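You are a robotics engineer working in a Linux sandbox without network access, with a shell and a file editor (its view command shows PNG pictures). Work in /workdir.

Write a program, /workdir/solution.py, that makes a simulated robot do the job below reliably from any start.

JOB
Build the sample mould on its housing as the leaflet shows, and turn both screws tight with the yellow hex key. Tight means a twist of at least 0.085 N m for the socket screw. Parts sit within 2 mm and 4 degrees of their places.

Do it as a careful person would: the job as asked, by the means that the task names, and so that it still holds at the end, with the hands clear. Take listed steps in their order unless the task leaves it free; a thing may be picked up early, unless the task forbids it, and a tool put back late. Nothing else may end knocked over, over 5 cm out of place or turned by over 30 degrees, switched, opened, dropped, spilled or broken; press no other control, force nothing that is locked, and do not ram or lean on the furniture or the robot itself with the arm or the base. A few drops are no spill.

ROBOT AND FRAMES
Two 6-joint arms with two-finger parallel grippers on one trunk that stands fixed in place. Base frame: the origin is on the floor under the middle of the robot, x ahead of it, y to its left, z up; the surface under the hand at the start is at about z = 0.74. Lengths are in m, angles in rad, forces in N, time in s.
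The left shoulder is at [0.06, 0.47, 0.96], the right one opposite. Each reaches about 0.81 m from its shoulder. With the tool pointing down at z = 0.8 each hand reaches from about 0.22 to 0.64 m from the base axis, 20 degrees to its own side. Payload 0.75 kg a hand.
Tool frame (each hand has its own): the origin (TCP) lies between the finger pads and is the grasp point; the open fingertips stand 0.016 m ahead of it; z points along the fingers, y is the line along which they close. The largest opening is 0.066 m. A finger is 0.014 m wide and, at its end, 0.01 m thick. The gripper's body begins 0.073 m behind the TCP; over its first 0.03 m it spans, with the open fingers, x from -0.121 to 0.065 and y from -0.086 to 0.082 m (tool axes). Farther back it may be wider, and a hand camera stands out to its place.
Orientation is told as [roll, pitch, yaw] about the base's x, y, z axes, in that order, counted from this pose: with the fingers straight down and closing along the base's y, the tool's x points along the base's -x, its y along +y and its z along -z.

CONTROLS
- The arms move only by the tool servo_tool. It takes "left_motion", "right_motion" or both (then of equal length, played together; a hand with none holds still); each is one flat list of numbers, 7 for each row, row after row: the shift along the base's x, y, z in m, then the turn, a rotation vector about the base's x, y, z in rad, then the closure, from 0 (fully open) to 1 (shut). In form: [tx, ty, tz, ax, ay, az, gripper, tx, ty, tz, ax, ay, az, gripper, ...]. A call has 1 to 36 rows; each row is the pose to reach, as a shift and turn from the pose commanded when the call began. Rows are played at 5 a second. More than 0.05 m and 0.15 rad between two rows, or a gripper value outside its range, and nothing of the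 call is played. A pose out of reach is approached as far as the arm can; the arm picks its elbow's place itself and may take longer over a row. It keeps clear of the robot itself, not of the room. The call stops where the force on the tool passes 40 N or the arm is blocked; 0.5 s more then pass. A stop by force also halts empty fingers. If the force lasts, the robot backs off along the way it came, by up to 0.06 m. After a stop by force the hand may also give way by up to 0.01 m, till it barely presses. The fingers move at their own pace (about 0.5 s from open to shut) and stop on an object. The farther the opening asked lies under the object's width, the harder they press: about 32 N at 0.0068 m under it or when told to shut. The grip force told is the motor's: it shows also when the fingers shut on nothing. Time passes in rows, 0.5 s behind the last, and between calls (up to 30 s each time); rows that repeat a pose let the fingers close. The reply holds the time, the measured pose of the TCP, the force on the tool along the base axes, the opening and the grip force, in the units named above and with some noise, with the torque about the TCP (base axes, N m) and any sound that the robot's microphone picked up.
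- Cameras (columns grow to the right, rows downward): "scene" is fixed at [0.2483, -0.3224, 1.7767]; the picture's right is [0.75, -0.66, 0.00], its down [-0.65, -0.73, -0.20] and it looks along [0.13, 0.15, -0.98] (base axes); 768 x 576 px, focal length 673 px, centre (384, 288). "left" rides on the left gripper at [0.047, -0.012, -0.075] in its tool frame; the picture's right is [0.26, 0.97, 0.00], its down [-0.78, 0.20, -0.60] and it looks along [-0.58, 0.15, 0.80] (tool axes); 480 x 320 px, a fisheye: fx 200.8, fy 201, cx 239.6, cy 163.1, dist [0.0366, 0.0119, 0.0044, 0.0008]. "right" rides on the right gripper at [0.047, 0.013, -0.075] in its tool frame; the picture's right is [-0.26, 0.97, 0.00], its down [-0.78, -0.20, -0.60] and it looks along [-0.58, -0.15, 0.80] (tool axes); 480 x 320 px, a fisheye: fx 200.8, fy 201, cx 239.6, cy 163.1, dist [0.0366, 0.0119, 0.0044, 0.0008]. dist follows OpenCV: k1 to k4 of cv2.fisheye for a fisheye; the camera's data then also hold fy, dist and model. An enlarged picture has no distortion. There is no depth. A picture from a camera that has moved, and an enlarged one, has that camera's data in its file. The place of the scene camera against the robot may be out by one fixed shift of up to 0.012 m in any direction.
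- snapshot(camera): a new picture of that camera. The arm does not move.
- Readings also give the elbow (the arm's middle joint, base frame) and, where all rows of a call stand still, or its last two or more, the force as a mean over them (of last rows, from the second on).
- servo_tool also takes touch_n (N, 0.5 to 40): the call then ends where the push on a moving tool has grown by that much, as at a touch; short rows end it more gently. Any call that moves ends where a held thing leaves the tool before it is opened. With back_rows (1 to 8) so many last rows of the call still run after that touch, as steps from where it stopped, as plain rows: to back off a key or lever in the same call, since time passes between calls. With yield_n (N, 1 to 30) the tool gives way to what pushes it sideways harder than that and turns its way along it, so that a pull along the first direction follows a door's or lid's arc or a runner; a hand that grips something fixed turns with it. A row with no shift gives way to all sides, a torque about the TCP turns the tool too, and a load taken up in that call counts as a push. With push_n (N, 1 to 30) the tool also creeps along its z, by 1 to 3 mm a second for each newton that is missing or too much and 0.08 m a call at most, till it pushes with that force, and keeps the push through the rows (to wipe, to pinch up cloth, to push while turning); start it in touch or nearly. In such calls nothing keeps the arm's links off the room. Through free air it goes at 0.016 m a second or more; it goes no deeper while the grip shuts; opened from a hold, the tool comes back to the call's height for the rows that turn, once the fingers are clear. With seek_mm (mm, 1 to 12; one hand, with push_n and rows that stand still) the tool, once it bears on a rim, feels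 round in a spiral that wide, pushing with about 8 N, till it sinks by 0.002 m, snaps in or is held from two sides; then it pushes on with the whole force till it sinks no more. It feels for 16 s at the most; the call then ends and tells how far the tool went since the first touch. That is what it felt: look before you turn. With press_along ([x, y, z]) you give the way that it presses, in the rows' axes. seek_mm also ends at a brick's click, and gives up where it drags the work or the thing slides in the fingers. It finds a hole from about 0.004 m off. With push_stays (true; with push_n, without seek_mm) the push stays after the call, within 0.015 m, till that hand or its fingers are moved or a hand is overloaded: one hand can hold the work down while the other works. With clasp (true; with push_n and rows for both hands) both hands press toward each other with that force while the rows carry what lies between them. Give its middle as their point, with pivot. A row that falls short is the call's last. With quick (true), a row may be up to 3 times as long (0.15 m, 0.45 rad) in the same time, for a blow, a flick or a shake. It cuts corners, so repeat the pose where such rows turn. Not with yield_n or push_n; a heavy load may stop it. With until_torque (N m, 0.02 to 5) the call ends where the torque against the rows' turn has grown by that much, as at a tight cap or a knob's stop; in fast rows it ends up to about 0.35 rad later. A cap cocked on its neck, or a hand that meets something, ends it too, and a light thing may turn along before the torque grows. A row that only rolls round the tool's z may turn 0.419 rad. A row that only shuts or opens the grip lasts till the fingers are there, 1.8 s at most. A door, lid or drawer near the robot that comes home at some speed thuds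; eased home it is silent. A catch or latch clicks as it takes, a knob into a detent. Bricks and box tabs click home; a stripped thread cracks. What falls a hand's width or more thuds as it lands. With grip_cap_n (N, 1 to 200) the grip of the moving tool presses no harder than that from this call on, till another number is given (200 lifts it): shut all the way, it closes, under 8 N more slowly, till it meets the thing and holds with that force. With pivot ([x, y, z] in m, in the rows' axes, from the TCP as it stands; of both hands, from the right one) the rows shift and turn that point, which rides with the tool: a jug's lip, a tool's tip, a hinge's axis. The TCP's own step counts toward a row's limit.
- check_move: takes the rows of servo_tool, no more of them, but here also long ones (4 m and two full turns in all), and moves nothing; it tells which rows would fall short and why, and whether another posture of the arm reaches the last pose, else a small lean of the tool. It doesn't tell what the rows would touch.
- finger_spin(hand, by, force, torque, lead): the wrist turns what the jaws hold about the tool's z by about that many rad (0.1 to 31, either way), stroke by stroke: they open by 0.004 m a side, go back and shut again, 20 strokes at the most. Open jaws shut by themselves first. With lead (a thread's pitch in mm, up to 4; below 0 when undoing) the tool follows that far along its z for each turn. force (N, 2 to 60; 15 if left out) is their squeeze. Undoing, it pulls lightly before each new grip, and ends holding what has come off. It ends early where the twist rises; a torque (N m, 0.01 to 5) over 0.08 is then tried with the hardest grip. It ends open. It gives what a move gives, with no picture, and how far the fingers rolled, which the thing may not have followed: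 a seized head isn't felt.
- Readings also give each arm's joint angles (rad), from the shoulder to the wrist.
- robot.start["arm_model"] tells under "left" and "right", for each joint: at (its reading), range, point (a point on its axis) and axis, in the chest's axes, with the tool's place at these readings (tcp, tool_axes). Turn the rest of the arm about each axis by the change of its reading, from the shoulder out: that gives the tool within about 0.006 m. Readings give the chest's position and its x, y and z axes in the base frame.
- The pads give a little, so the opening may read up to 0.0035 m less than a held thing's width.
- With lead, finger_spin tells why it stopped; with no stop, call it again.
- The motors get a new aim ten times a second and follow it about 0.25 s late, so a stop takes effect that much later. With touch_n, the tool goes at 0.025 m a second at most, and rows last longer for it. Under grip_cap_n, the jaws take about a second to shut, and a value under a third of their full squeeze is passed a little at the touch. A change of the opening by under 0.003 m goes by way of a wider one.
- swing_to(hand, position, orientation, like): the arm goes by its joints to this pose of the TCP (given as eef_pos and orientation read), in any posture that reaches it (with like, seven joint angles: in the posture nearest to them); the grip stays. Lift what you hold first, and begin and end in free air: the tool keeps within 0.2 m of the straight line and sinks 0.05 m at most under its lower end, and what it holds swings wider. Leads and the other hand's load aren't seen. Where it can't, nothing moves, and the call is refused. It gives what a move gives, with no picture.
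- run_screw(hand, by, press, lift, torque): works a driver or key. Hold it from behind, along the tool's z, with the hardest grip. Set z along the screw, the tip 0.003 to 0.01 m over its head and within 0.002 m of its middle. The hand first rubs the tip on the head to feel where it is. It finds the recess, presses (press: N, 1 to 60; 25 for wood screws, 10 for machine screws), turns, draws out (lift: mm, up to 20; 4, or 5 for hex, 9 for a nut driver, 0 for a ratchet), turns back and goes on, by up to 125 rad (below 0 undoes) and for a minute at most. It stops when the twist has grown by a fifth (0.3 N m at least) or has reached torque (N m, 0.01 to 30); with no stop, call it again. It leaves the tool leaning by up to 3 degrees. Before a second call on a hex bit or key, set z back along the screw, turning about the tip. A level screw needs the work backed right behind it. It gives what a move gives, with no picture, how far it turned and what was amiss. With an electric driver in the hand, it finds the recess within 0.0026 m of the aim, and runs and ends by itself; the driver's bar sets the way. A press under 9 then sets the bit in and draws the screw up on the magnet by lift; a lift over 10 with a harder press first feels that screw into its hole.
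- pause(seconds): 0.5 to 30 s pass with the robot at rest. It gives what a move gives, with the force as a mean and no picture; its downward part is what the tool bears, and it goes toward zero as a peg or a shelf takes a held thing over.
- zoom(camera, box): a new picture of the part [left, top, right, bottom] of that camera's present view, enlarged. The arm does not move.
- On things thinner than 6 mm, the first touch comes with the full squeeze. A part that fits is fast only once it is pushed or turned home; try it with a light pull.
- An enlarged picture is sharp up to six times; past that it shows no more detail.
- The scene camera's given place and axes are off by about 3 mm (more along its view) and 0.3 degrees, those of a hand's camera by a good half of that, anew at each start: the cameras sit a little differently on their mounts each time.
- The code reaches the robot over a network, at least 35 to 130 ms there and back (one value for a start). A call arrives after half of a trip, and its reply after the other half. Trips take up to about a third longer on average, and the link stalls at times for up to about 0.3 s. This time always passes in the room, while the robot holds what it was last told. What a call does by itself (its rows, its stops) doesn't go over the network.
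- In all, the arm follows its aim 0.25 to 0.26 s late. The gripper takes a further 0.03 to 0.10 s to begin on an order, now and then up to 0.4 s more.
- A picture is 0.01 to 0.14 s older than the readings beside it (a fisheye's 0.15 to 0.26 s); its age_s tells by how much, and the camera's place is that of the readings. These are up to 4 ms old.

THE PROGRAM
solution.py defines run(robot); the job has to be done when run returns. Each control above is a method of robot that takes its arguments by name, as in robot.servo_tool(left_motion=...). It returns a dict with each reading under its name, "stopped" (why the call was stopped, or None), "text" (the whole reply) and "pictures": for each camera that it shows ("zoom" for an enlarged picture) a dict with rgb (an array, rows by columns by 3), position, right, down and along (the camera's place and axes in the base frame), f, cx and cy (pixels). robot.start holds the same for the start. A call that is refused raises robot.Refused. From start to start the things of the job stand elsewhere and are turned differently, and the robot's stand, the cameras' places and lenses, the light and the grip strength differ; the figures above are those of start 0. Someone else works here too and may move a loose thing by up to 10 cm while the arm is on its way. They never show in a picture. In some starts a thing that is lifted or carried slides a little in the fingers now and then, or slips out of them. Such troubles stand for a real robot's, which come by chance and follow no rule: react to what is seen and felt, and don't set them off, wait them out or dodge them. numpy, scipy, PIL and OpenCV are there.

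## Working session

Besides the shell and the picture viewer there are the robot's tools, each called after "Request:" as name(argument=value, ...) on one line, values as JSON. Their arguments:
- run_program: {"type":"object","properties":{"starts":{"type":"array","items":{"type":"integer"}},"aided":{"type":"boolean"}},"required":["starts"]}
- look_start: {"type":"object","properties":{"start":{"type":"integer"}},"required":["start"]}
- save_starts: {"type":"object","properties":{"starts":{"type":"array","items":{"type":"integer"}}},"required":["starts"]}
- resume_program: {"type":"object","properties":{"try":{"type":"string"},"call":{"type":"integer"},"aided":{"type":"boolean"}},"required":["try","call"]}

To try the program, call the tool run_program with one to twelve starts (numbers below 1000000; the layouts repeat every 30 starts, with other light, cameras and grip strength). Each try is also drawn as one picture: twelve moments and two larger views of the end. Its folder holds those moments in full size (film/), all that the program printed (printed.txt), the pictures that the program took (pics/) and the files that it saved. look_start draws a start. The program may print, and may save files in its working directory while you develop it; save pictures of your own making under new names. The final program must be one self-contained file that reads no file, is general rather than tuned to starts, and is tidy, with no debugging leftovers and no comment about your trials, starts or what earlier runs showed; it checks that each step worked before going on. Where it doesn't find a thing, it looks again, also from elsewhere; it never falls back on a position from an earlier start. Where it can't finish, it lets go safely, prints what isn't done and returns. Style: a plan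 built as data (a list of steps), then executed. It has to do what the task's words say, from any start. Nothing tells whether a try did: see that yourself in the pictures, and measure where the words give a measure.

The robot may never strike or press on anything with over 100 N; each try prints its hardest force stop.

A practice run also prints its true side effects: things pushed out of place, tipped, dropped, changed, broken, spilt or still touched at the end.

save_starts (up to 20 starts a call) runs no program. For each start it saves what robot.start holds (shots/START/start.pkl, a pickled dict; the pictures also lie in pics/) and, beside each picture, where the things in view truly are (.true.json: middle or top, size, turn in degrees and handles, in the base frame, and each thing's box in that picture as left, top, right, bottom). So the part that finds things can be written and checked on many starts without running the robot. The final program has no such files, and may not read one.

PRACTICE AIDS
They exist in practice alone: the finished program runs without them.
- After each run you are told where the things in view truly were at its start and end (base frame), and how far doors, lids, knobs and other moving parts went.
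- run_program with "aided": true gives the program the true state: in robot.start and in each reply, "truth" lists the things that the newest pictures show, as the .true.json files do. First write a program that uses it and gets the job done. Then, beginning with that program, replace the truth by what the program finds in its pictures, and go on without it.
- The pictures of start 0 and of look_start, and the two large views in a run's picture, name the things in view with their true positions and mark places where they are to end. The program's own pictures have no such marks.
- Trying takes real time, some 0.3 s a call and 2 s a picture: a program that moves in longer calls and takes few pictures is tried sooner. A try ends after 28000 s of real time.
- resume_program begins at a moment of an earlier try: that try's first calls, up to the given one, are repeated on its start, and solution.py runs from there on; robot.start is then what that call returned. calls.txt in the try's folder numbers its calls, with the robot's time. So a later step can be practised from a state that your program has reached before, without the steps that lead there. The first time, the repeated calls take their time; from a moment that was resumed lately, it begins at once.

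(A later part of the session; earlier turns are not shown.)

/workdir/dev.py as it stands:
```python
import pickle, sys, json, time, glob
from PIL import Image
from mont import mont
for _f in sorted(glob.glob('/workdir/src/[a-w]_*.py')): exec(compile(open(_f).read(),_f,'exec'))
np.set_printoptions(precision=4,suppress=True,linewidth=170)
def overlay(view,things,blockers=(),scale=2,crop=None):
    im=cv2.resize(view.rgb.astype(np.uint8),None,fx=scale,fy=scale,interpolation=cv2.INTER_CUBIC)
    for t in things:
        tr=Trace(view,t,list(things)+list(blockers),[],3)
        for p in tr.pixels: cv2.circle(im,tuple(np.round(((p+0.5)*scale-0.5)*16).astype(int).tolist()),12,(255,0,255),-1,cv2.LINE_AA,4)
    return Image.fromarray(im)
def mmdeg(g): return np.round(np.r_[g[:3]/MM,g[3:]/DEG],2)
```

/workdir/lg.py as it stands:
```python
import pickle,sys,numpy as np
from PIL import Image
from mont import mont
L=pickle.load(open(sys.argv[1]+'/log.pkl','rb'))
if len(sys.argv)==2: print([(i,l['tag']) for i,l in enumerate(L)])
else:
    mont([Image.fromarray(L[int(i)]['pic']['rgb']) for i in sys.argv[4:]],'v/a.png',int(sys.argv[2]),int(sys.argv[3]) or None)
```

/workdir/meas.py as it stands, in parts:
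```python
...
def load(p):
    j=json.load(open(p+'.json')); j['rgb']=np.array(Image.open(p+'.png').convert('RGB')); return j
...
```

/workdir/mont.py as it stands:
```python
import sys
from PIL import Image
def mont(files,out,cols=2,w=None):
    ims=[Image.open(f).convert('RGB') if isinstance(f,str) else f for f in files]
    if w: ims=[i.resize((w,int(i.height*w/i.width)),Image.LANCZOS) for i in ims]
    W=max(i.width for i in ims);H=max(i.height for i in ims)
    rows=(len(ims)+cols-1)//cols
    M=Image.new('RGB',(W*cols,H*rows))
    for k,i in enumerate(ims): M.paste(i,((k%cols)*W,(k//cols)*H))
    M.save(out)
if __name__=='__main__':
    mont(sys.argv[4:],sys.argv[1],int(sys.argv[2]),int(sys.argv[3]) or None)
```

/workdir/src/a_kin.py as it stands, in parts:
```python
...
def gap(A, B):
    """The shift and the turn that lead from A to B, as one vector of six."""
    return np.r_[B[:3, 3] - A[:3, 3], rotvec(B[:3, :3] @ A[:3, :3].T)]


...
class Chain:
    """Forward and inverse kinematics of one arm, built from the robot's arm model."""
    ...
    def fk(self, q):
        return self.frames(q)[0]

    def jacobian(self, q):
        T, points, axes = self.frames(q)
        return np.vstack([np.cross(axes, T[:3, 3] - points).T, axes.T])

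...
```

Request:
run_program(starts=[0,60,5])

```text
start 0: the program ran to its end; ended at 158 s after 149 calls; force stops 0; side effects: none; picture: runs/007_start0/film.png
truly, at the start (base frame, m): ejector plate middle [0.416, -0.101, 0.745], turned -173.0 degrees; retainer plate middle [0.592, 0.051, 0.745], turned -87.0 degrees; core plate middle [0.462, 0.029, 0.75], turned -102.0 degrees; core insert middle [0.384, -0.186, 0.748], turned -89.0 degrees; cavity plate middle [0.55, -0.375, 0.75], turned -91.0 degrees; sprue bush middle [0.357, -0.547, 0.753], turned -26.0 degrees; ejector pin middle [0.38, 0.055, 0.78], turned -90.0 degrees; return spring middle [0.657, -0.167, 0.754], turned 146.0 degrees; ejector pin middle [0.38, 0.018, 0.78], turned -90.0 degrees; return spring middle [0.405, -0.381, 0.754], turned 110.0 degrees; socket screw middle [0.295, -0.217, 0.75], turned -8.0 degrees; socket screw middle [0.315, -0.311, 0.75], turned 170.0 degrees; t-handle hex key middle [0.47, -0.53, 0.796], turned -90.0 degrees
truly, at the end (base frame, m): ejector plate middle [0.416, -0.101, 0.745], turned -173.0 degrees; retainer plate middle [0.592, 0.051, 0.745], turned -87.0 degrees; core plate middle [0.462, 0.029, 0.75], turned -102.0 degrees; core insert middle [0.384, -0.186, 0.748], turned -89.0 degrees; cavity plate middle [0.55, -0.375, 0.75], turned -91.0 degrees; sprue bush middle [0.357, -0.547, 0.753], turned -26.0 degrees; ejector pin middle [0.38, 0.055, 0.78], turned -90.0 degrees; return spring middle [0.657, -0.167, 0.754], turned 146.0 degrees; ejector pin middle [0.38, 0.018, 0.78], turned -90.0 degrees; return spring middle [0.405, -0.381, 0.754], turned 110.0 degrees; socket screw middle [0.295, -0.217, 0.75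], turned -8.0 degrees; socket screw middle [0.315, -0.311, 0.75], turned 170.0 degrees; t-handle hex key middle [0.47, -0.53, 0.796], turned -90.0 degrees

start 60: the program ran to its end; ended at 159 s after 149 calls; force stops 0; side effects: none; picture: runs/007_start60/film.png
truly, at the start (base frame, m): ejector plate middle [0.416, -0.101, 0.745], turned -173.0 degrees; retainer plate middle [0.592, 0.051, 0.745], turned -87.0 degrees; core plate middle [0.462, 0.029, 0.75], turned -102.0 degrees; core insert middle [0.384, -0.186, 0.748], turned -89.0 degrees; cavity plate middle [0.55, -0.375, 0.75], turned -91.0 degrees; sprue bush middle [0.357, -0.547, 0.753], turned -26.0 degrees; ejector pin middle [0.38, 0.055, 0.78], turned -90.0 degrees; return spring middle [0.657, -0.167, 0.754], turned 146.0 degrees; ejector pin middle [0.38, 0.018, 0.78], turned -90.0 degrees; return spring middle [0.405, -0.381, 0.754], turned 110.0 degrees; socket screw middle [0.295, -0.217, 0.75], turned -8.0 degrees; socket screw middle [0.315, -0.311, 0.75], turned 170.0 degrees; t-handle hex key middle [0.47, -0.53, 0.796], turned -90.0 degrees
truly, at the end (base frame, m): ejector plate middle [0.416, -0.101, 0.745], turned -173.0 degrees; retainer plate middle [0.592, 0.051, 0.745], turned -87.0 degrees; core plate middle [0.462, 0.029, 0.75], turned -102.0 degrees; core insert middle [0.384, -0.186, 0.748], turned -89.0 degrees; cavity plate middle [0.55, -0.375, 0.75], turned -91.0 degrees; sprue bush middle [0.357, -0.547, 0.753], turned -26.0 degrees; ejector pin middle [0.38, 0.055, 0.78], turned -90.0 degrees; return spring middle [0.657, -0.167, 0.754], turned 146.0 degrees; ejector pin middle [0.38, 0.018, 0.78], turned -90.0 degrees; return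 spring middle [0.405, -0.381, 0.754], turned 110.0 degrees; socket screw middle [0.295, -0.217, 0.75], turned -8.0 degrees; socket screw middle [0.315, -0.311, 0.75], turned 170.0 degrees; t-handle hex key middle [0.47, -0.53, 0.796], turned -90.0 degrees

start 5: the program ran to its end; ended at 155 s after 149 calls; force stops 0; side effects: none; picture: runs/007_start5/film.png
truly, at the start (base frame, m): ejector plate middle [0.33, 0.327, 0.745], turned -22.0 degrees; retainer plate middle [0.316, 0.207, 0.745], turned -132.0 degrees; core plate middle [0.526, 0.165, 0.75], turned -7.0 degrees; core insert middle [0.261, -0.11, 0.748], turned 145.0 degrees; cavity plate middle [0.374, -0.16, 0.75], turned -87.0 degrees; sprue bush middle [0.603, -0.187, 0.753], turned -168.0 degrees; ejector pin middle [0.33, 0.105, 0.78], turned -90.0 degrees; return spring middle [0.493, -0.216, 0.754], turned 160.0 degrees; ejector pin middle [0.33, 0.068, 0.78], turned -90.0 degrees; return spring middle [0.255, -0.177, 0.754], turned 146.0 degrees; socket screw middle [0.316, -0.109, 0.75], turned -154.0 degrees; socket screw middle [0.459, -0.324, 0.75], turned 80.0 degrees; t-handle hex key middle [0.42, -0.48, 0.796], turned -90.0 degrees
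truly, at the end (base frame, m): ejector plate middle [0.33, 0.327, 0.745], turned -22.0 degrees; retainer plate middle [0.316, 0.207, 0.745], turned -132.0 degrees; core plate middle [0.526, 0.165, 0.75], turned -7.0 degrees; core insert middle [0.261, -0.11, 0.748], turned 145.0 degrees; cavity plate middle [0.374, -0.16, 0.75], turned -87.0 degrees; sprue bush middle [0.603, -0.187, 0.753], turned -168.0 degrees; ejector pin middle [0.33, 0.105, 0.78], turned -90.0 degrees; return spring middle [0.493, -0.216, 0.754], turned 160.0 degrees; ejector pin middle [0.33, 0.068, 0.78], turned -90.0 degrees; return spring middle [0.255, -0.177, 0.754], turned 146.0 degrees; socket screw middle [0.316, -0.109, 0.75], turned -154.0 degrees; socket screw middle [0.459, -0.324, 0.75], turned 80.0 degrees; t-handle hex key middle [0.42, -0.48, 0.796], turned -90.0 degrees
```

```bash
cd /workdir; cat > g7.py <<'EOF'
exec(open('dev.py').read())
p0=pickle.load(open('shots/0/start.pkl','rb'))
for s in (0,5):
  S=pickle.load(open(f'runs/007_start{s}/steps.pkl','rb')); out={}
  for h,q0,d,k,T,q,t,F,M in S:
    ch=Chain(p0['arm_model'][h],np.array([0,0,.96])); J=ch.jacobian(q0); W=np.r_[np.ones(3)/1.5e-4,np.ones(3)/7e-4]
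    A=np.vstack([J*W[:,None],np.eye(6)/7e-4]); e=np.linalg.lstsq(A,np.r_[gap(ch.fk(q0),T)*W,(q-q0)/7e-4],rcond=None)[0]
    out.setdefault((h,tuple(np.round(q0,2))),[]).append((d,k,e))
  for (h,q0),v in out.items():
    print(s,h,np.array(q0))
    for k in (0,1):
        E=np.array([e for d,kk,e in v if kk==k]); Dd=np.array([d for d,kk,e in v if kk==k])
        sag=E.mean(0); db=-(E*Dd).mean(0); print('   ',k,'sag',np.round(sag*1000,1),'band',np.round(db*1000,1),'res',np.round((E-sag+db*Dd).std(0)*1000,1))
    if s==0: print('      creep',np.round((v[2][2]-v[1][2])*1000,1))
EOF
python3 g7.py; python3 lg.py runs/007_start0 4 0 0 1 2 3 4 5 6 7
```

```text
0 right [ 0.07 -0.1   2.18  0.    1.07  0.07]
    0 sag [-1.2 16.9  2.4  0.5  0.8 -2. ] band [ 6.  11.9  7.   3.9  5.5  2.8] res [1.5 2.6 1.7 2.  0.7 4.4]
    1 sag [-0.3 16.7  2.7 -0.1  0.8 -1.4] band [ 4.8 11.5  5.5  3.2  4.4  1.1] res [2.2 2.1 1.9 2.4 0.1 5. ]
      creep [ 0.2 -0.2  1.5  0.2  1.2  0.1]
0 right [ 0.38  0.28  1.71 -0.03  0.85 -0.6 ]
    0 sag [-4.  19.5  3.1  2.1  3.3 -6.5] band [3.4 8.4 3.7 4.5 9.2 3.6] res [1.7 7.  2.6 2.8 2.6 3.2]
    1 sag [-4.1 19.7  2.7  3.   2.9 -7.3] band [3.  8.1 2.9 1.2 7.3 1.8] res [1.5 6.7 2.7 1.4 2.5 2.8]
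      creep [ 1.8  3.   0.8 -0.3  1.3  1.2]
0 right [ 0.51  0.68  1.13  0.59  1.09 -1.27]
    0 sag [-0.8 27.1  0.8 -6.8  3.9  3.5] band [1.5 9.5 5.6 2.5 7.6 3.7] res [0.3 6.8 1.6 1.3 1.  2.1]
    1 sag [-1.1 27.3  0.7 -6.7  5.4  1.9] band [1.2 8.9 4.4 1.6 6.4 1.1] res [0.2 6.3 0.8 1.3 1.2 0.9]
      creep [ 0.2  1.1 -0.  -0.3  0.9  0.7]
0 right [0.84 0.03 1.74 0.   1.37 1.34]
    0 sag [-3.2 13.1 17.  -1.6 -6.5 -5.5] band [ 2.6  5.2 10.5  2.5  4.6  0.8] res [3.4 2.2 5.3 0.5 3.  0.8]
    1 sag [-4.2 12.7 16.4 -0.6 -6.5 -5.6] band [ 1.1  5.2  8.   0.5  4.7 -0.7] res [3.4 2.3 5.3 0.5 2.9 1.7]
      creep [ 0.2 -0.2  1.8 -0.1  0.2  0.1]
0 right [ 0.63  0.48  1.2  -0.02  0.86  0.03]
    0 sag [ 1.2 21.5 10.2 -2.6  0.7  2.9] band [2.9 7.  4.9 2.9 8.2 4.5] res [0.7 3.5 8.1 1.  4.7 1.4]
    1 sag [ 1.2 21.4  9.9 -1.8  1.4  1.8] band [2.7 6.8 3.7 3.1 6.3 2.2] res [0.4 3.6 7.5 1.3 3.4 1.4]
      creep [ 0.2  0.2  1.8  0.1 -0.1  0.1]
0 right [ 1.12  0.54  1.41 -0.03  0.48  0.04]
    0 sag [-0.3 20.8 12.6  3.   0.3 -2.8] band [ 4.9  9.1 12.1 -5.3  1.6 12.6] res [3.1 4.8 5.4 6.7 5.3 8.4]
    1 sag [-0.4 20.5 12.7  3.1  0.4 -3.1] band [ 4.6  8.8 11.  -6.1  0.9 11.5] res [3.2 4.9 5.2 6.6 5.1 8.9]
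      creep [ 0.7  1.1  0.9  0.1 -0.2  0.2]
0 left [ 0.07 -0.1   2.18 -0.    1.07  0.07]
    0 sag [-0.3 15.9  0.5  0.5  3.1 -1.6] band [ 4.  10.2  9.5  3.7  4.4  5.2] res [0.4 3.7 4.7 0.8 1.7 1.3]
    1 sag [-0.4 15.7  1.4  0.6  2.7 -1.7] band [2.9 9.7 7.5 2.8 3.1 4.2] res [0.7 3.6 4.7 1.3 2.  1.9]
      creep [-0.2  0.7  0.8  0.3  0.8  0.4]
0 left [ 0.38  0.27  1.71 -0.03  0.85 -0.61]
    0 sag [ 1.3 19.8  3.7  1.   0.2  0.3] band [ 3.3  9.7  9.7  6.3  3.6 -1.8] res [2.6 5.  2.8 2.5 1.8 0.6]
    1 sag [ 1.4 20.1  3.4  1.5 -0.2  0.6] band [ 2.5  9.4  7.5  5.7  3.1 -3. ] res [2.8 5.  4.3 1.7 2.7 1.6]
      creep [ 0.4  0.2  0.9 -0.1  0.8  0. ]
0 left [ 0.51  0.68  1.13  0.59  1.09 -1.27]
    0 sag [ 3.2 24.2  4.4 -6.5  0.8  6.2] band [2.1 8.8 7.6 3.9 6.3 4.4] res [0.8 6.8 3.3 2.2 3.3 3. ]
    1 sag [ 3.1 24.3  5.3 -6.5  0.1  4.9] band [1.9 8.7 5.7 3.1 4.4 3.3] res [0.6 6.7 3.1 2.6 2.3 1.6]
      creep [0.2 0.7 3.1 2.4 0.7 0.2]
5 right [ 0.07 -0.1   2.18  0.    1.07  0.07]
    0 sag [ 1.1 15.4  2.4  0.9  2.7  0.9] band [ 6.6 12.9  6.9  3.3  4.6  5.2] res [0.4 0.8 3.5 1.5 4.3 1.9]
    1 sag [ 1.8 15.1  2.4  1.   3.3  0.4] band [ 4.7 12.2  5.   2.   3.7  4.7] res [0.9 0.5 3.9 1.3 4.2 1.3]
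5 right [ 0.38  0.27  1.71 -0.03  0.85 -0.61]
    0 sag [-0.1 21.5 10.9  0.5 -1.5 -1.2] band [ 4.7 12.1 10.1  1.6  3.7  5.2] res [1.2 1.2 5.  2.3 2.9 2. ]
    1 sag [ 0.1 21.1 11.4  1.  -1.1 -1. ] band [ 2.9 12.   9.1 -1.9  1.5  4.2] res [1.9 1.  4.8 1.  1.3 1.6]
5 right [ 0.51  0.68  1.13  0.59  1.09 -1.27]
    0 sag [-1.  24.4  4.1 -3.8  3.  -0.8] band [ 2.5 10.2  8.1  3.4  6.2  7.8] res [0.6 6.3 8.5 1.3 6.1 1. ]
    1 sag [-1.1 24.4  4.6 -3.4  2.3 -1.4] band [1.8 9.8 6.7 2.2 4.6 6.6] res [0.6 6.3 8.3 1.4 4.9 1.4]
5 right [0.84 0.02 1.74 0.   1.37 1.34]
    0 sag [-0.6 16.2  3.6  2.   2.2  1.5] band [ 5.4 10.1  9.9  3.5  4.6  4.2] res [2.4 0.5 2.2 2.1 1.5 3.5]
    1 sag [-0.1 16.2  3.7  0.8  2.7  1.5] band [ 4.2 10.   8.8  0.7  3.   4. ] res [2.3 0.6 2.3 0.6 1.8 3.6]
5 right [ 0.62  0.48  1.2  -0.02  0.86  0.03]
    0 sag [ 0.5 20.7 13.8 -1.8 -0.6  0.2] band [3.7 9.1 5.4 3.2 5.1 5.1] res [1.  4.5 4.4 0.2 4.6 0.4]
    1 sag [ 0.9 20.6 13.4 -2.8 -0.2  0.7] band [3.2 8.8 3.6 2.4 5.  4.8] res [1.3 4.7 4.5 1.5 4.2 0.8]
5 right [ 1.12  0.54  1.41 -0.03  0.48  0.04]
    0 sag [ 0.7 21.5  9.2 -3.2  5.5  5.2] band [ 3.4 10.8  3.7  0.8 10.6  4.2] res [2.7 2.9 3.3 3.8 3.  6.1]
    1 sag [ 0.3 21.5  9.3 -4.4  3.3  6.1] band [ 2.9 10.7  3.3  1.4  6.9 -0. ] res [2.4 2.9 3.2 3.1 3.7 3.8]
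5 left [ 0.07 -0.1   2.18 -0.    1.07  0.07]
    0 sag [-7.8 15.4 -1.5  1.7  5.4 -8.2] band [ 5.3 11.   7.1  3.4  4.3  3.5] res [2.8 3.8 2.2 1.2 3.2 2.8]
    1 sag [-7.6 15.8 -2.3  1.3  4.1 -7.2] band [ 4.6 10.6  5.2  2.5  2.4  1.8] res [2.7 3.7 2.4 1.6 5.2 4.2]
5 left [ 0.38  0.27  1.71 -0.03  0.85 -0.6 ]
    0 sag [ 1.6 19.5  0.9 -1.2  6.7  1. ] band [1.5 9.1 5.6 2.8 7.3 4. ] res [0.8 3.2 2.7 5.  1.  5.9]
    1 sag [ 1.8 19.8  0.7 -1.6  6.7  1.6] band [0.7 8.8 3.4 2.1 6.4 3.4] res [0.8 3.1 2.1 5.8 1.7 6.1]
5 left [ 0.51  0.68  1.13  0.59  1.09 -1.27]
    0 sag [-0.4 21.8 10.7 -4.3  1.7 -0.4] band [3.4 9.3 5.  1.5 6.2 6.3] res [1.8 4.8 1.4 2.3 1.2 2.6]
    1 sag [-0.4 22.1 10.2 -3.9  1.9 -0.4] band [3.  9.  4.5 0.6 5.3 6.1] res [1.8 4.7 1.1 2.  1.6 3. ]
```

View /workdir/v/a.png

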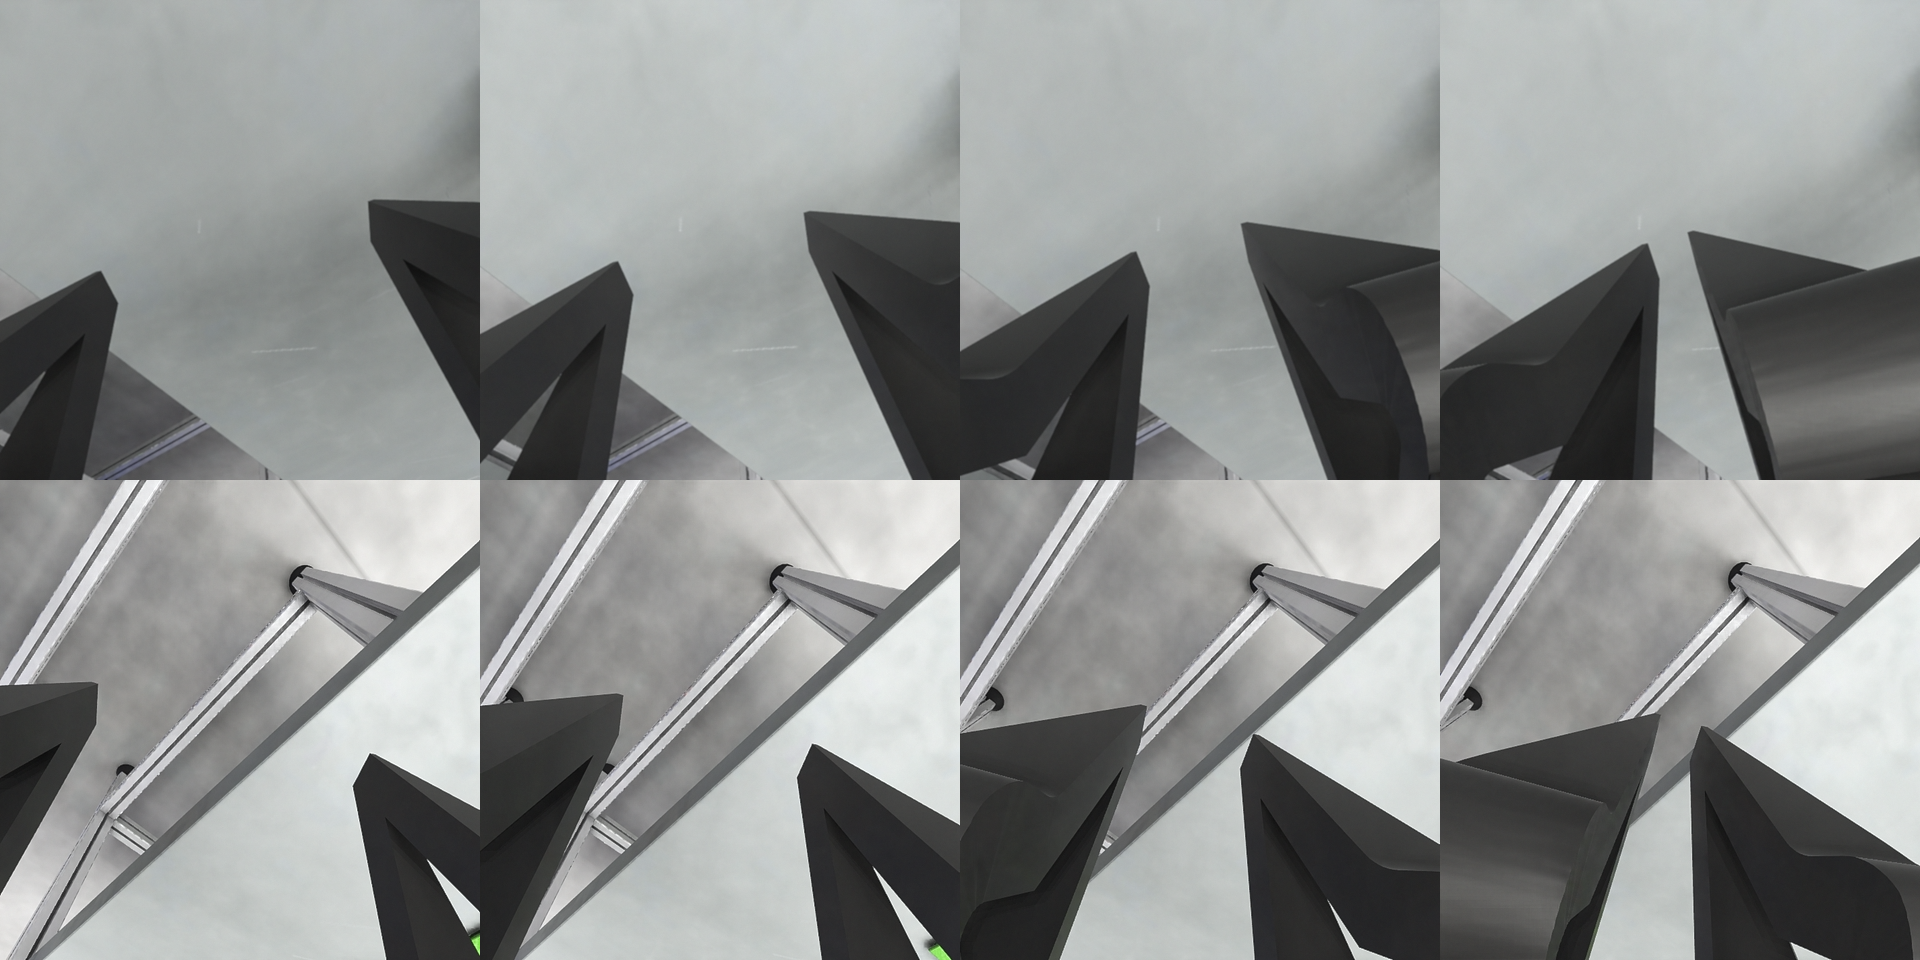

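```bash
cd /workdir && ls -la . src runs && wc -l src/*.py && cat src/a_kin.py src/b_shape.py
```

```text
.:
total 684
drwxr-xr-x  8 agent agent   4096 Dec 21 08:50 .
drwxr-xr-x 22 root  root    4096 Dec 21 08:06 ..
-rw-r--r--  1 agent agent   1084 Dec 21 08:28 cam0.pkl
-rw-r--r--  1 agent agent    698 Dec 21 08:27 dev.py
-rw-r--r--  1 agent agent   1614 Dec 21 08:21 e2.py
-rw-r--r--  1 agent agent   1420 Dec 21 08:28 e3.py
-rw-r--r--  1 agent agent   1598 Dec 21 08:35 e4.py
-rw-r--r--  1 agent agent   1352 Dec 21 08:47 e5.py
-rw-r--r--  1 agent agent 182569 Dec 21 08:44 err0.pkl
-rw-r--r--  1 agent agent 182647 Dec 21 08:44 err30.pkl
-rw-r--r--  1 agent agent 182509 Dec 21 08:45 err60.pkl
-rw-r--r--  1 agent agent   1492 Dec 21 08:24 g1.py
-rw-r--r--  1 agent agent   1412 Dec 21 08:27 g2.py
-rw-r--r--  1 agent agent    896 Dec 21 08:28 g3.py
-rw-r--r--  1 agent agent   5981 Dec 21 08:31 g4.py
-rw-r--r--  1 agent agent   1297 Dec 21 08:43 g5.py
-rw-r--r--  1 agent agent   2479 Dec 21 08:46 g6.py
-rw-r--r--  1 agent agent    886 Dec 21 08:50 g7.py
-rw-r--r--  1 agent agent    669 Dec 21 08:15 hs.py
-rw-r--r--  1 agent agent    323 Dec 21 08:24 lg.py
-rw-r--r--  1 agent agent   7475 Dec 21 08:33 map0.pkl
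-rw-r--r--  1 agent agent   1430 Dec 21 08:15 meas.py
-rw-r--r--  1 agent agent    549 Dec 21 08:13 mont.py
drwxr-xr-x  2 agent agent   4096 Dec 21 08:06 pics
-rw-r--r--  1 agent agent    813 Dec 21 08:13 rect.py
drwxr-xr-x 12 agent agent   4096 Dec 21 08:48 runs
drwxr-xr-x 22 agent agent   4096 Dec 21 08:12 shots
-rw-r--r--  1 agent agent  17859 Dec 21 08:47 solution.py
drwxr-xr-x  2 agent agent   4096 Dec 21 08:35 src
drwxr-xr-x  3 agent agent   4096 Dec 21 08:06 start0
-rw-r--r--  1 agent agent    697 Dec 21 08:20 t1.py
-rw-r--r--  1 agent agent    924 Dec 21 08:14 tab.py
drwxr-xr-x  2 agent agent   4096 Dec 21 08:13 v

runs:
total 48
drwxr-xr-x 12 agent agent 4096 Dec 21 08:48 .
drwxr-xr-x  8 agent agent 4096 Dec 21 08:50 ..
drwxr-xr-x  4 agent agent 4096 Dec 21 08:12 002_start0
drwxr-xr-x  4 agent agent 4096 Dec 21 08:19 003_start0
drwxr-xr-x  4 agent agent 4096 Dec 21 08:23 004_start0
drwxr-xr-x  4 agent agent 4096 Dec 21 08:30 005_start0
drwxr-xr-x  4 agent agent 4096 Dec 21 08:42 006_start0
drwxr-xr-x  4 agent agent 4096 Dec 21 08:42 006_start30
drwxr-xr-x  4 agent agent 4096 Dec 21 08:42 006_start60
drwxr-xr-x  4 agent agent 4096 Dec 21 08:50 007_start0
drwxr-xr-x  4 agent agent 4096 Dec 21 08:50 007_start5
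drwxr-xr-x  4 agent agent 4096 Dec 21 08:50 007_start60

src:
total 48
drwxr-xr-x 2 agent agent  4096 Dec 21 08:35 .
drwxr-xr-x 8 agent agent  4096 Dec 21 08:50 ..
-rw-r--r-- 1 agent agent  4649 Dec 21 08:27 a_kin.py
-rw-r--r-- 1 agent agent  4980 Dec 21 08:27 b_shape.py
-rw-r--r-- 1 agent agent 11350 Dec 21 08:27 c_fit.py
-rw-r--r-- 1 agent agent  4677 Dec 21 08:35 d_models.py
-rw-r--r-- 1 agent agent  2201 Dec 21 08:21 x_exp.py
  148 src/a_kin.py
  119 src/b_shape.py
  224 src/c_fit.py
  114 src/d_models.py
   41 src/x_exp.py
  646 total
import numpy as np
import cv2
from scipy.linalg import block_diag
from scipy.spatial import ConvexHull
from scipy.spatial.transform import Rotation

# ---------------------------------------------------------------- rigid motions

UP = np.array([0.0, 0.0, 1.0])
TOOL_DOWN = np.diag([-1.0, 1.0, -1.0])
MM = 0.001
DEG = np.pi / 180


def rot(vector):
    return cv2.Rodrigues(np.asarray(vector, float).reshape(3, 1))[0]


def rotvec(matrix):
    return Rotation.from_matrix(matrix[:3, :3]).as_rotvec()


def pose(position=(0, 0, 0), axes=None):
    T = np.eye(4)
    T[:3, 3] = position
    if axes is not None:
        T[:3, :3] = axes
    return T


def flat(position, yaw):
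    return pose(position, rot(UP * yaw))


def inv(T):
    return pose(-T[:3, :3].T @ T[:3, 3], T[:3, :3].T)


def carry(T, points):
    return np.asarray(points, float) @ T[:3, :3].T + T[:3, 3]


def shifted(T, shift):
    return pose(T[:3, 3] + shift, T[:3, :3])


def turned(T, vector, about):
    R = rot(vector)
    return pose(about + R @ (T[:3, 3] - about), R @ T[:3, :3])


def between(A, B, share):
    turn = rotvec(B[:3, :3] @ A[:3, :3].T)
    return pose(A[:3, 3] + share * (B[:3, 3] - A[:3, 3]), rot(turn * share) @ A[:3, :3])


def gap(A, B):
    """The shift and the turn that lead from A to B, as one vector of six."""
    return np.r_[B[:3, 3] - A[:3, 3], rotvec(B[:3, :3] @ A[:3, :3].T)]


def nudged(T, step):
    return pose(T[:3, 3] + step[:3], rot(step[3:]) @ T[:3, :3])


def norm(v):
    return float(np.linalg.norm(v))


def unit(v):
    return np.asarray(v, float) / max(norm(v), 1e-12)


def wrap(angle, period=2 * np.pi):
    return (angle + period / 2) % period - period / 2


def yaw_of(T):
    return np.arctan2(T[1, 0], T[0, 0])


def tilt_of(T):
    return np.arccos(np.clip(T[2, 2], -1, 1))


def heading(angle):
    return np.array([np.cos(angle), np.sin(angle), 0.0])


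# ---------------------------------------------------------------- kinematics

class Chain:
    """Forward and inverse kinematics of one arm, built from the robot's arm model."""

    REAL = [0, 1, 3, 4, 5, 6]

    def __init__(self, model, chest):
        points = np.array(model['point'])[self.REAL] + chest
        self.limits = np.array(model['range'])[self.REAL]
        self.sign = np.sign(model['axis'][0][2])
        self.shoulder = points[1]
        self.upper = norm(points[2] - points[1])
        self.fore = norm(points[4] - points[2])
        self.hand = norm(np.array(model['tcp']) + chest - points[4])
        arm = points[2] - points[1]
        outward = heading(self.sign * model['at'][0])
        self.crook = np.arctan2(arm @ outward, arm[2]) - model['at'][1]

    def frames(self, q):
        """The tool's pose and, for each joint, a point on its axis and the axis."""
        R1 = rot(UP * self.sign * q[0])
        side = R1[:, 1]
        elbow = self.shoulder + self.upper * (rot(side * (q[1] + self.crook)) @ UP)
        R3 = R1 @ rot([0, q[1] + q[2], 0])
        wrist = elbow + self.fore * R3[:, 2]
        R4 = R3 @ rot([0, 0, self.sign * q[3]])
        R5 = R4 @ rot([0, q[4], 0])
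        R6 = R5 @ rot([0, 0, self.sign * q[5]])
        points = np.array([self.shoulder, self.shoulder, elbow, wrist, wrist, wrist])
        axes = np.array([UP * self.sign, side, side, self.sign * R3[:, 2], R4[:, 1], self.sign * R5[:, 2]])
        return pose(wrist + self.hand * R6[:, 2], R6), points, axes

    def fk(self, q):
        return self.frames(q)[0]

    def jacobian(self, q):
        T, points, axes = self.frames(q)
        return np.vstack([np.cross(axes, T[:3, 3] - points).T, axes.T])

    def ik(self, T):
        """Joint angles with the elbow up and the wrist unflipped, or None beyond reach."""
        d = T[:3, 3] - self.hand * T[:3, 2] - self.shoulder
        reach = norm(d)
        cosine = (reach ** 2 - self.upper ** 2 - self.fore ** 2) / (2 * self.upper * self.fore)
        if abs(cosine) >= 1:
            return None
        bend = np.arccos(cosine)
        swing = np.arctan2(d[1], d[0])
        lean = np.arctan2(np.hypot(d[0], d[1]), d[2]) - np.arctan2(
            self.fore * np.sin(bend), self.upper + self.fore * cosine)
        W = (rot(UP * swing) @ rot([0, lean + bend, 0])).T @ T[:3, :3]
        return np.array([self.sign * swing, lean - self.crook, bend + self.crook,
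                         self.sign * np.arctan2(W[1, 2], W[0, 2]), np.arccos(np.clip(W[2, 2], -1, 1)),
                         self.sign * np.arctan2(W[2, 1], -W[2, 0])])

    def room(self, q):
        """How far the nearest joint is from its end."""
        return float(min((q - self.limits[:, 0]).min(), (self.limits[:, 1] - q).min()))


# ---------------------------------------------------------------- shapes

class Solid:
    """A convex body, kept as the planes of its faces."""

    def __init__(self, corners):
        self.corners = np.asarray(corners, float)
        self.planes = np.unique(np.round(ConvexHull(self.corners).equations, 7), axis=0)
        self.middle = (self.corners.min(0) + self.corners.max(0)) / 2
        self.radius = np.linalg.norm(self.corners - self.middle, axis=1).max()

    def distance(self, points):
        return (points @ self.planes[:, :3].T + self.planes[:, 3]).max(-1)

    def hides(self, eye, points, grown):
        at_eye = self.planes[:, :3] @ eye + self.planes[:, 3] - grown
        rate = (points - eye) @ self.planes[:, :3].T
        with np.errstate(divide='ignore', invalid='ignore'):
            t = -at_eye / rate
        enter = np.where(rate < 0, t, 0).max(1)
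        leave = np.where(rate > 0, t, 1).min(1)
        return np.maximum(enter, 0) < np.minimum(leave, 1)


def box_corners(xs, ys, zs):
    return np.array([[x, y, z] for x in xs for y in ys for z in zs], float)


class Shape:
    """The visible edges of a thing and the solids that it fills. Sizes are given in mm."""

    def __init__(self):
        self.lines, self.rings, self.flanks, self.solids = [], [], [], []

    def solid(self, corners):
        self.solids.append(Solid(np.asarray(corners, float) * MM))
        return self

    def outline(self, corners, closed=True):
        corners = np.asarray(corners, float) * MM
        ends = np.roll(corners, -1, 0) if closed else corners[1:]
        self.lines += list(zip(corners, ends))
        return self

    def rectangle(self, xs, ys, z):
        return self.outline([(xs[0], ys[0], z), (xs[1], ys[0], z), (xs[1], ys[1], z), (xs[0], ys[1], z)])

    def block(self, xs, ys, zs, filled=True):
        for z in zs:
            self.rectangle(xs, ys, z)
        for x in xs:
            for y in ys:
                self.outline([(x, y, zs[0]), (x, y, zs[1])], closed=False)
        return self.solid(box_corners(xs, ys, zs)) if filled else self

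    def ring(self, x, y, z, diameter):
        self.rings.append((np.array([x, y, z]) * MM, diameter / 2 * MM))
        return self

    def rod(self, x, y, zs, diameter, top=None, rims=(True, True)):
        """An upright cylinder or, with another diameter at its top, a cone."""
        widths = (diameter, top or diameter)
        self.flanks.append([(np.array([x, y, z]) * MM, d / 2 * MM) for z, d in zip(zs, widths)])
        for z, d, rim in zip(zs, widths, rims):
            if rim:
                self.ring(x, y, z, d)
        angles = np.arange(12) * np.pi / 6
        return self.solid([(x + d / 2 * np.cos(a), y + d / 2 * np.sin(a), z)
                           for z, d in zip(zs, widths) for a in angles])

    @property
    def corners(self):
        return np.vstack([solid.corners for solid in self.solids])

    def edge_points(self, eye, step):
        """Points on the edges as seen from the eye, their directions and the number of each one's edge."""
        lines = list(self.lines)
        for (low, r_low), (high, r_high) in self.flanks:
            away = max(norm((eye - low)[:2]), 1e-9)
            height = (eye - low)[2] / (high - low)[2]
            cosine = (r_low + (r_high - r_low) * height) / away
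            if abs(cosine) < 0.9:
                for side in (-1, 1):
                    out = heading(np.arctan2(eye[1] - low[1], eye[0] - low[0]) + side * np.arccos(cosine))
                    lines.append((low + r_low * out, high + r_high * out))
        points, directions = [], []
        for a, b in lines:
            count = int(np.clip(norm(b - a) / step, 1, 80))
            points.append(a + (np.arange(count)[:, None] + 0.5) / count * (b - a))
            directions.append(np.tile(unit(b - a), (count, 1)))
        for middle, radius in self.rings:
            count = 2 * int(np.clip(2 * np.pi * radius / step, 5, 24))
            angles = np.arange(count) * 2 * np.pi / count
            cos, sin, zero = np.cos(angles), np.sin(angles), np.zeros(count)
            points.append(middle + radius * np.c_[cos, sin, zero])
            directions.append(np.c_[-sin, cos, zero])
        numbers = np.repeat(np.arange(len(points)), [len(p) for p in points])
        return np.vstack(points), np.vstack(directions), numbers


class Node:
    """A pose, relative to a parent if there is one, and how far it may be off along its own axes."""

    def __init__(self, T, spread=None, parent=None, shape=None):
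        self.T, self.parent, self.shape = T, parent, shape
        self.spread = spread

    @property
    def world(self):
        return self.T if self.parent is None else self.parent.world @ self.T

    def lineage(self):
        return [self] + ([] if self.parent is None else self.parent.lineage())


def spread_of(shift_mm, turn_deg):
    return np.diag(np.r_[np.ones(3) * shift_mm * MM, np.ones(3) * turn_deg * DEG] ** 2 + 1e-14)
```

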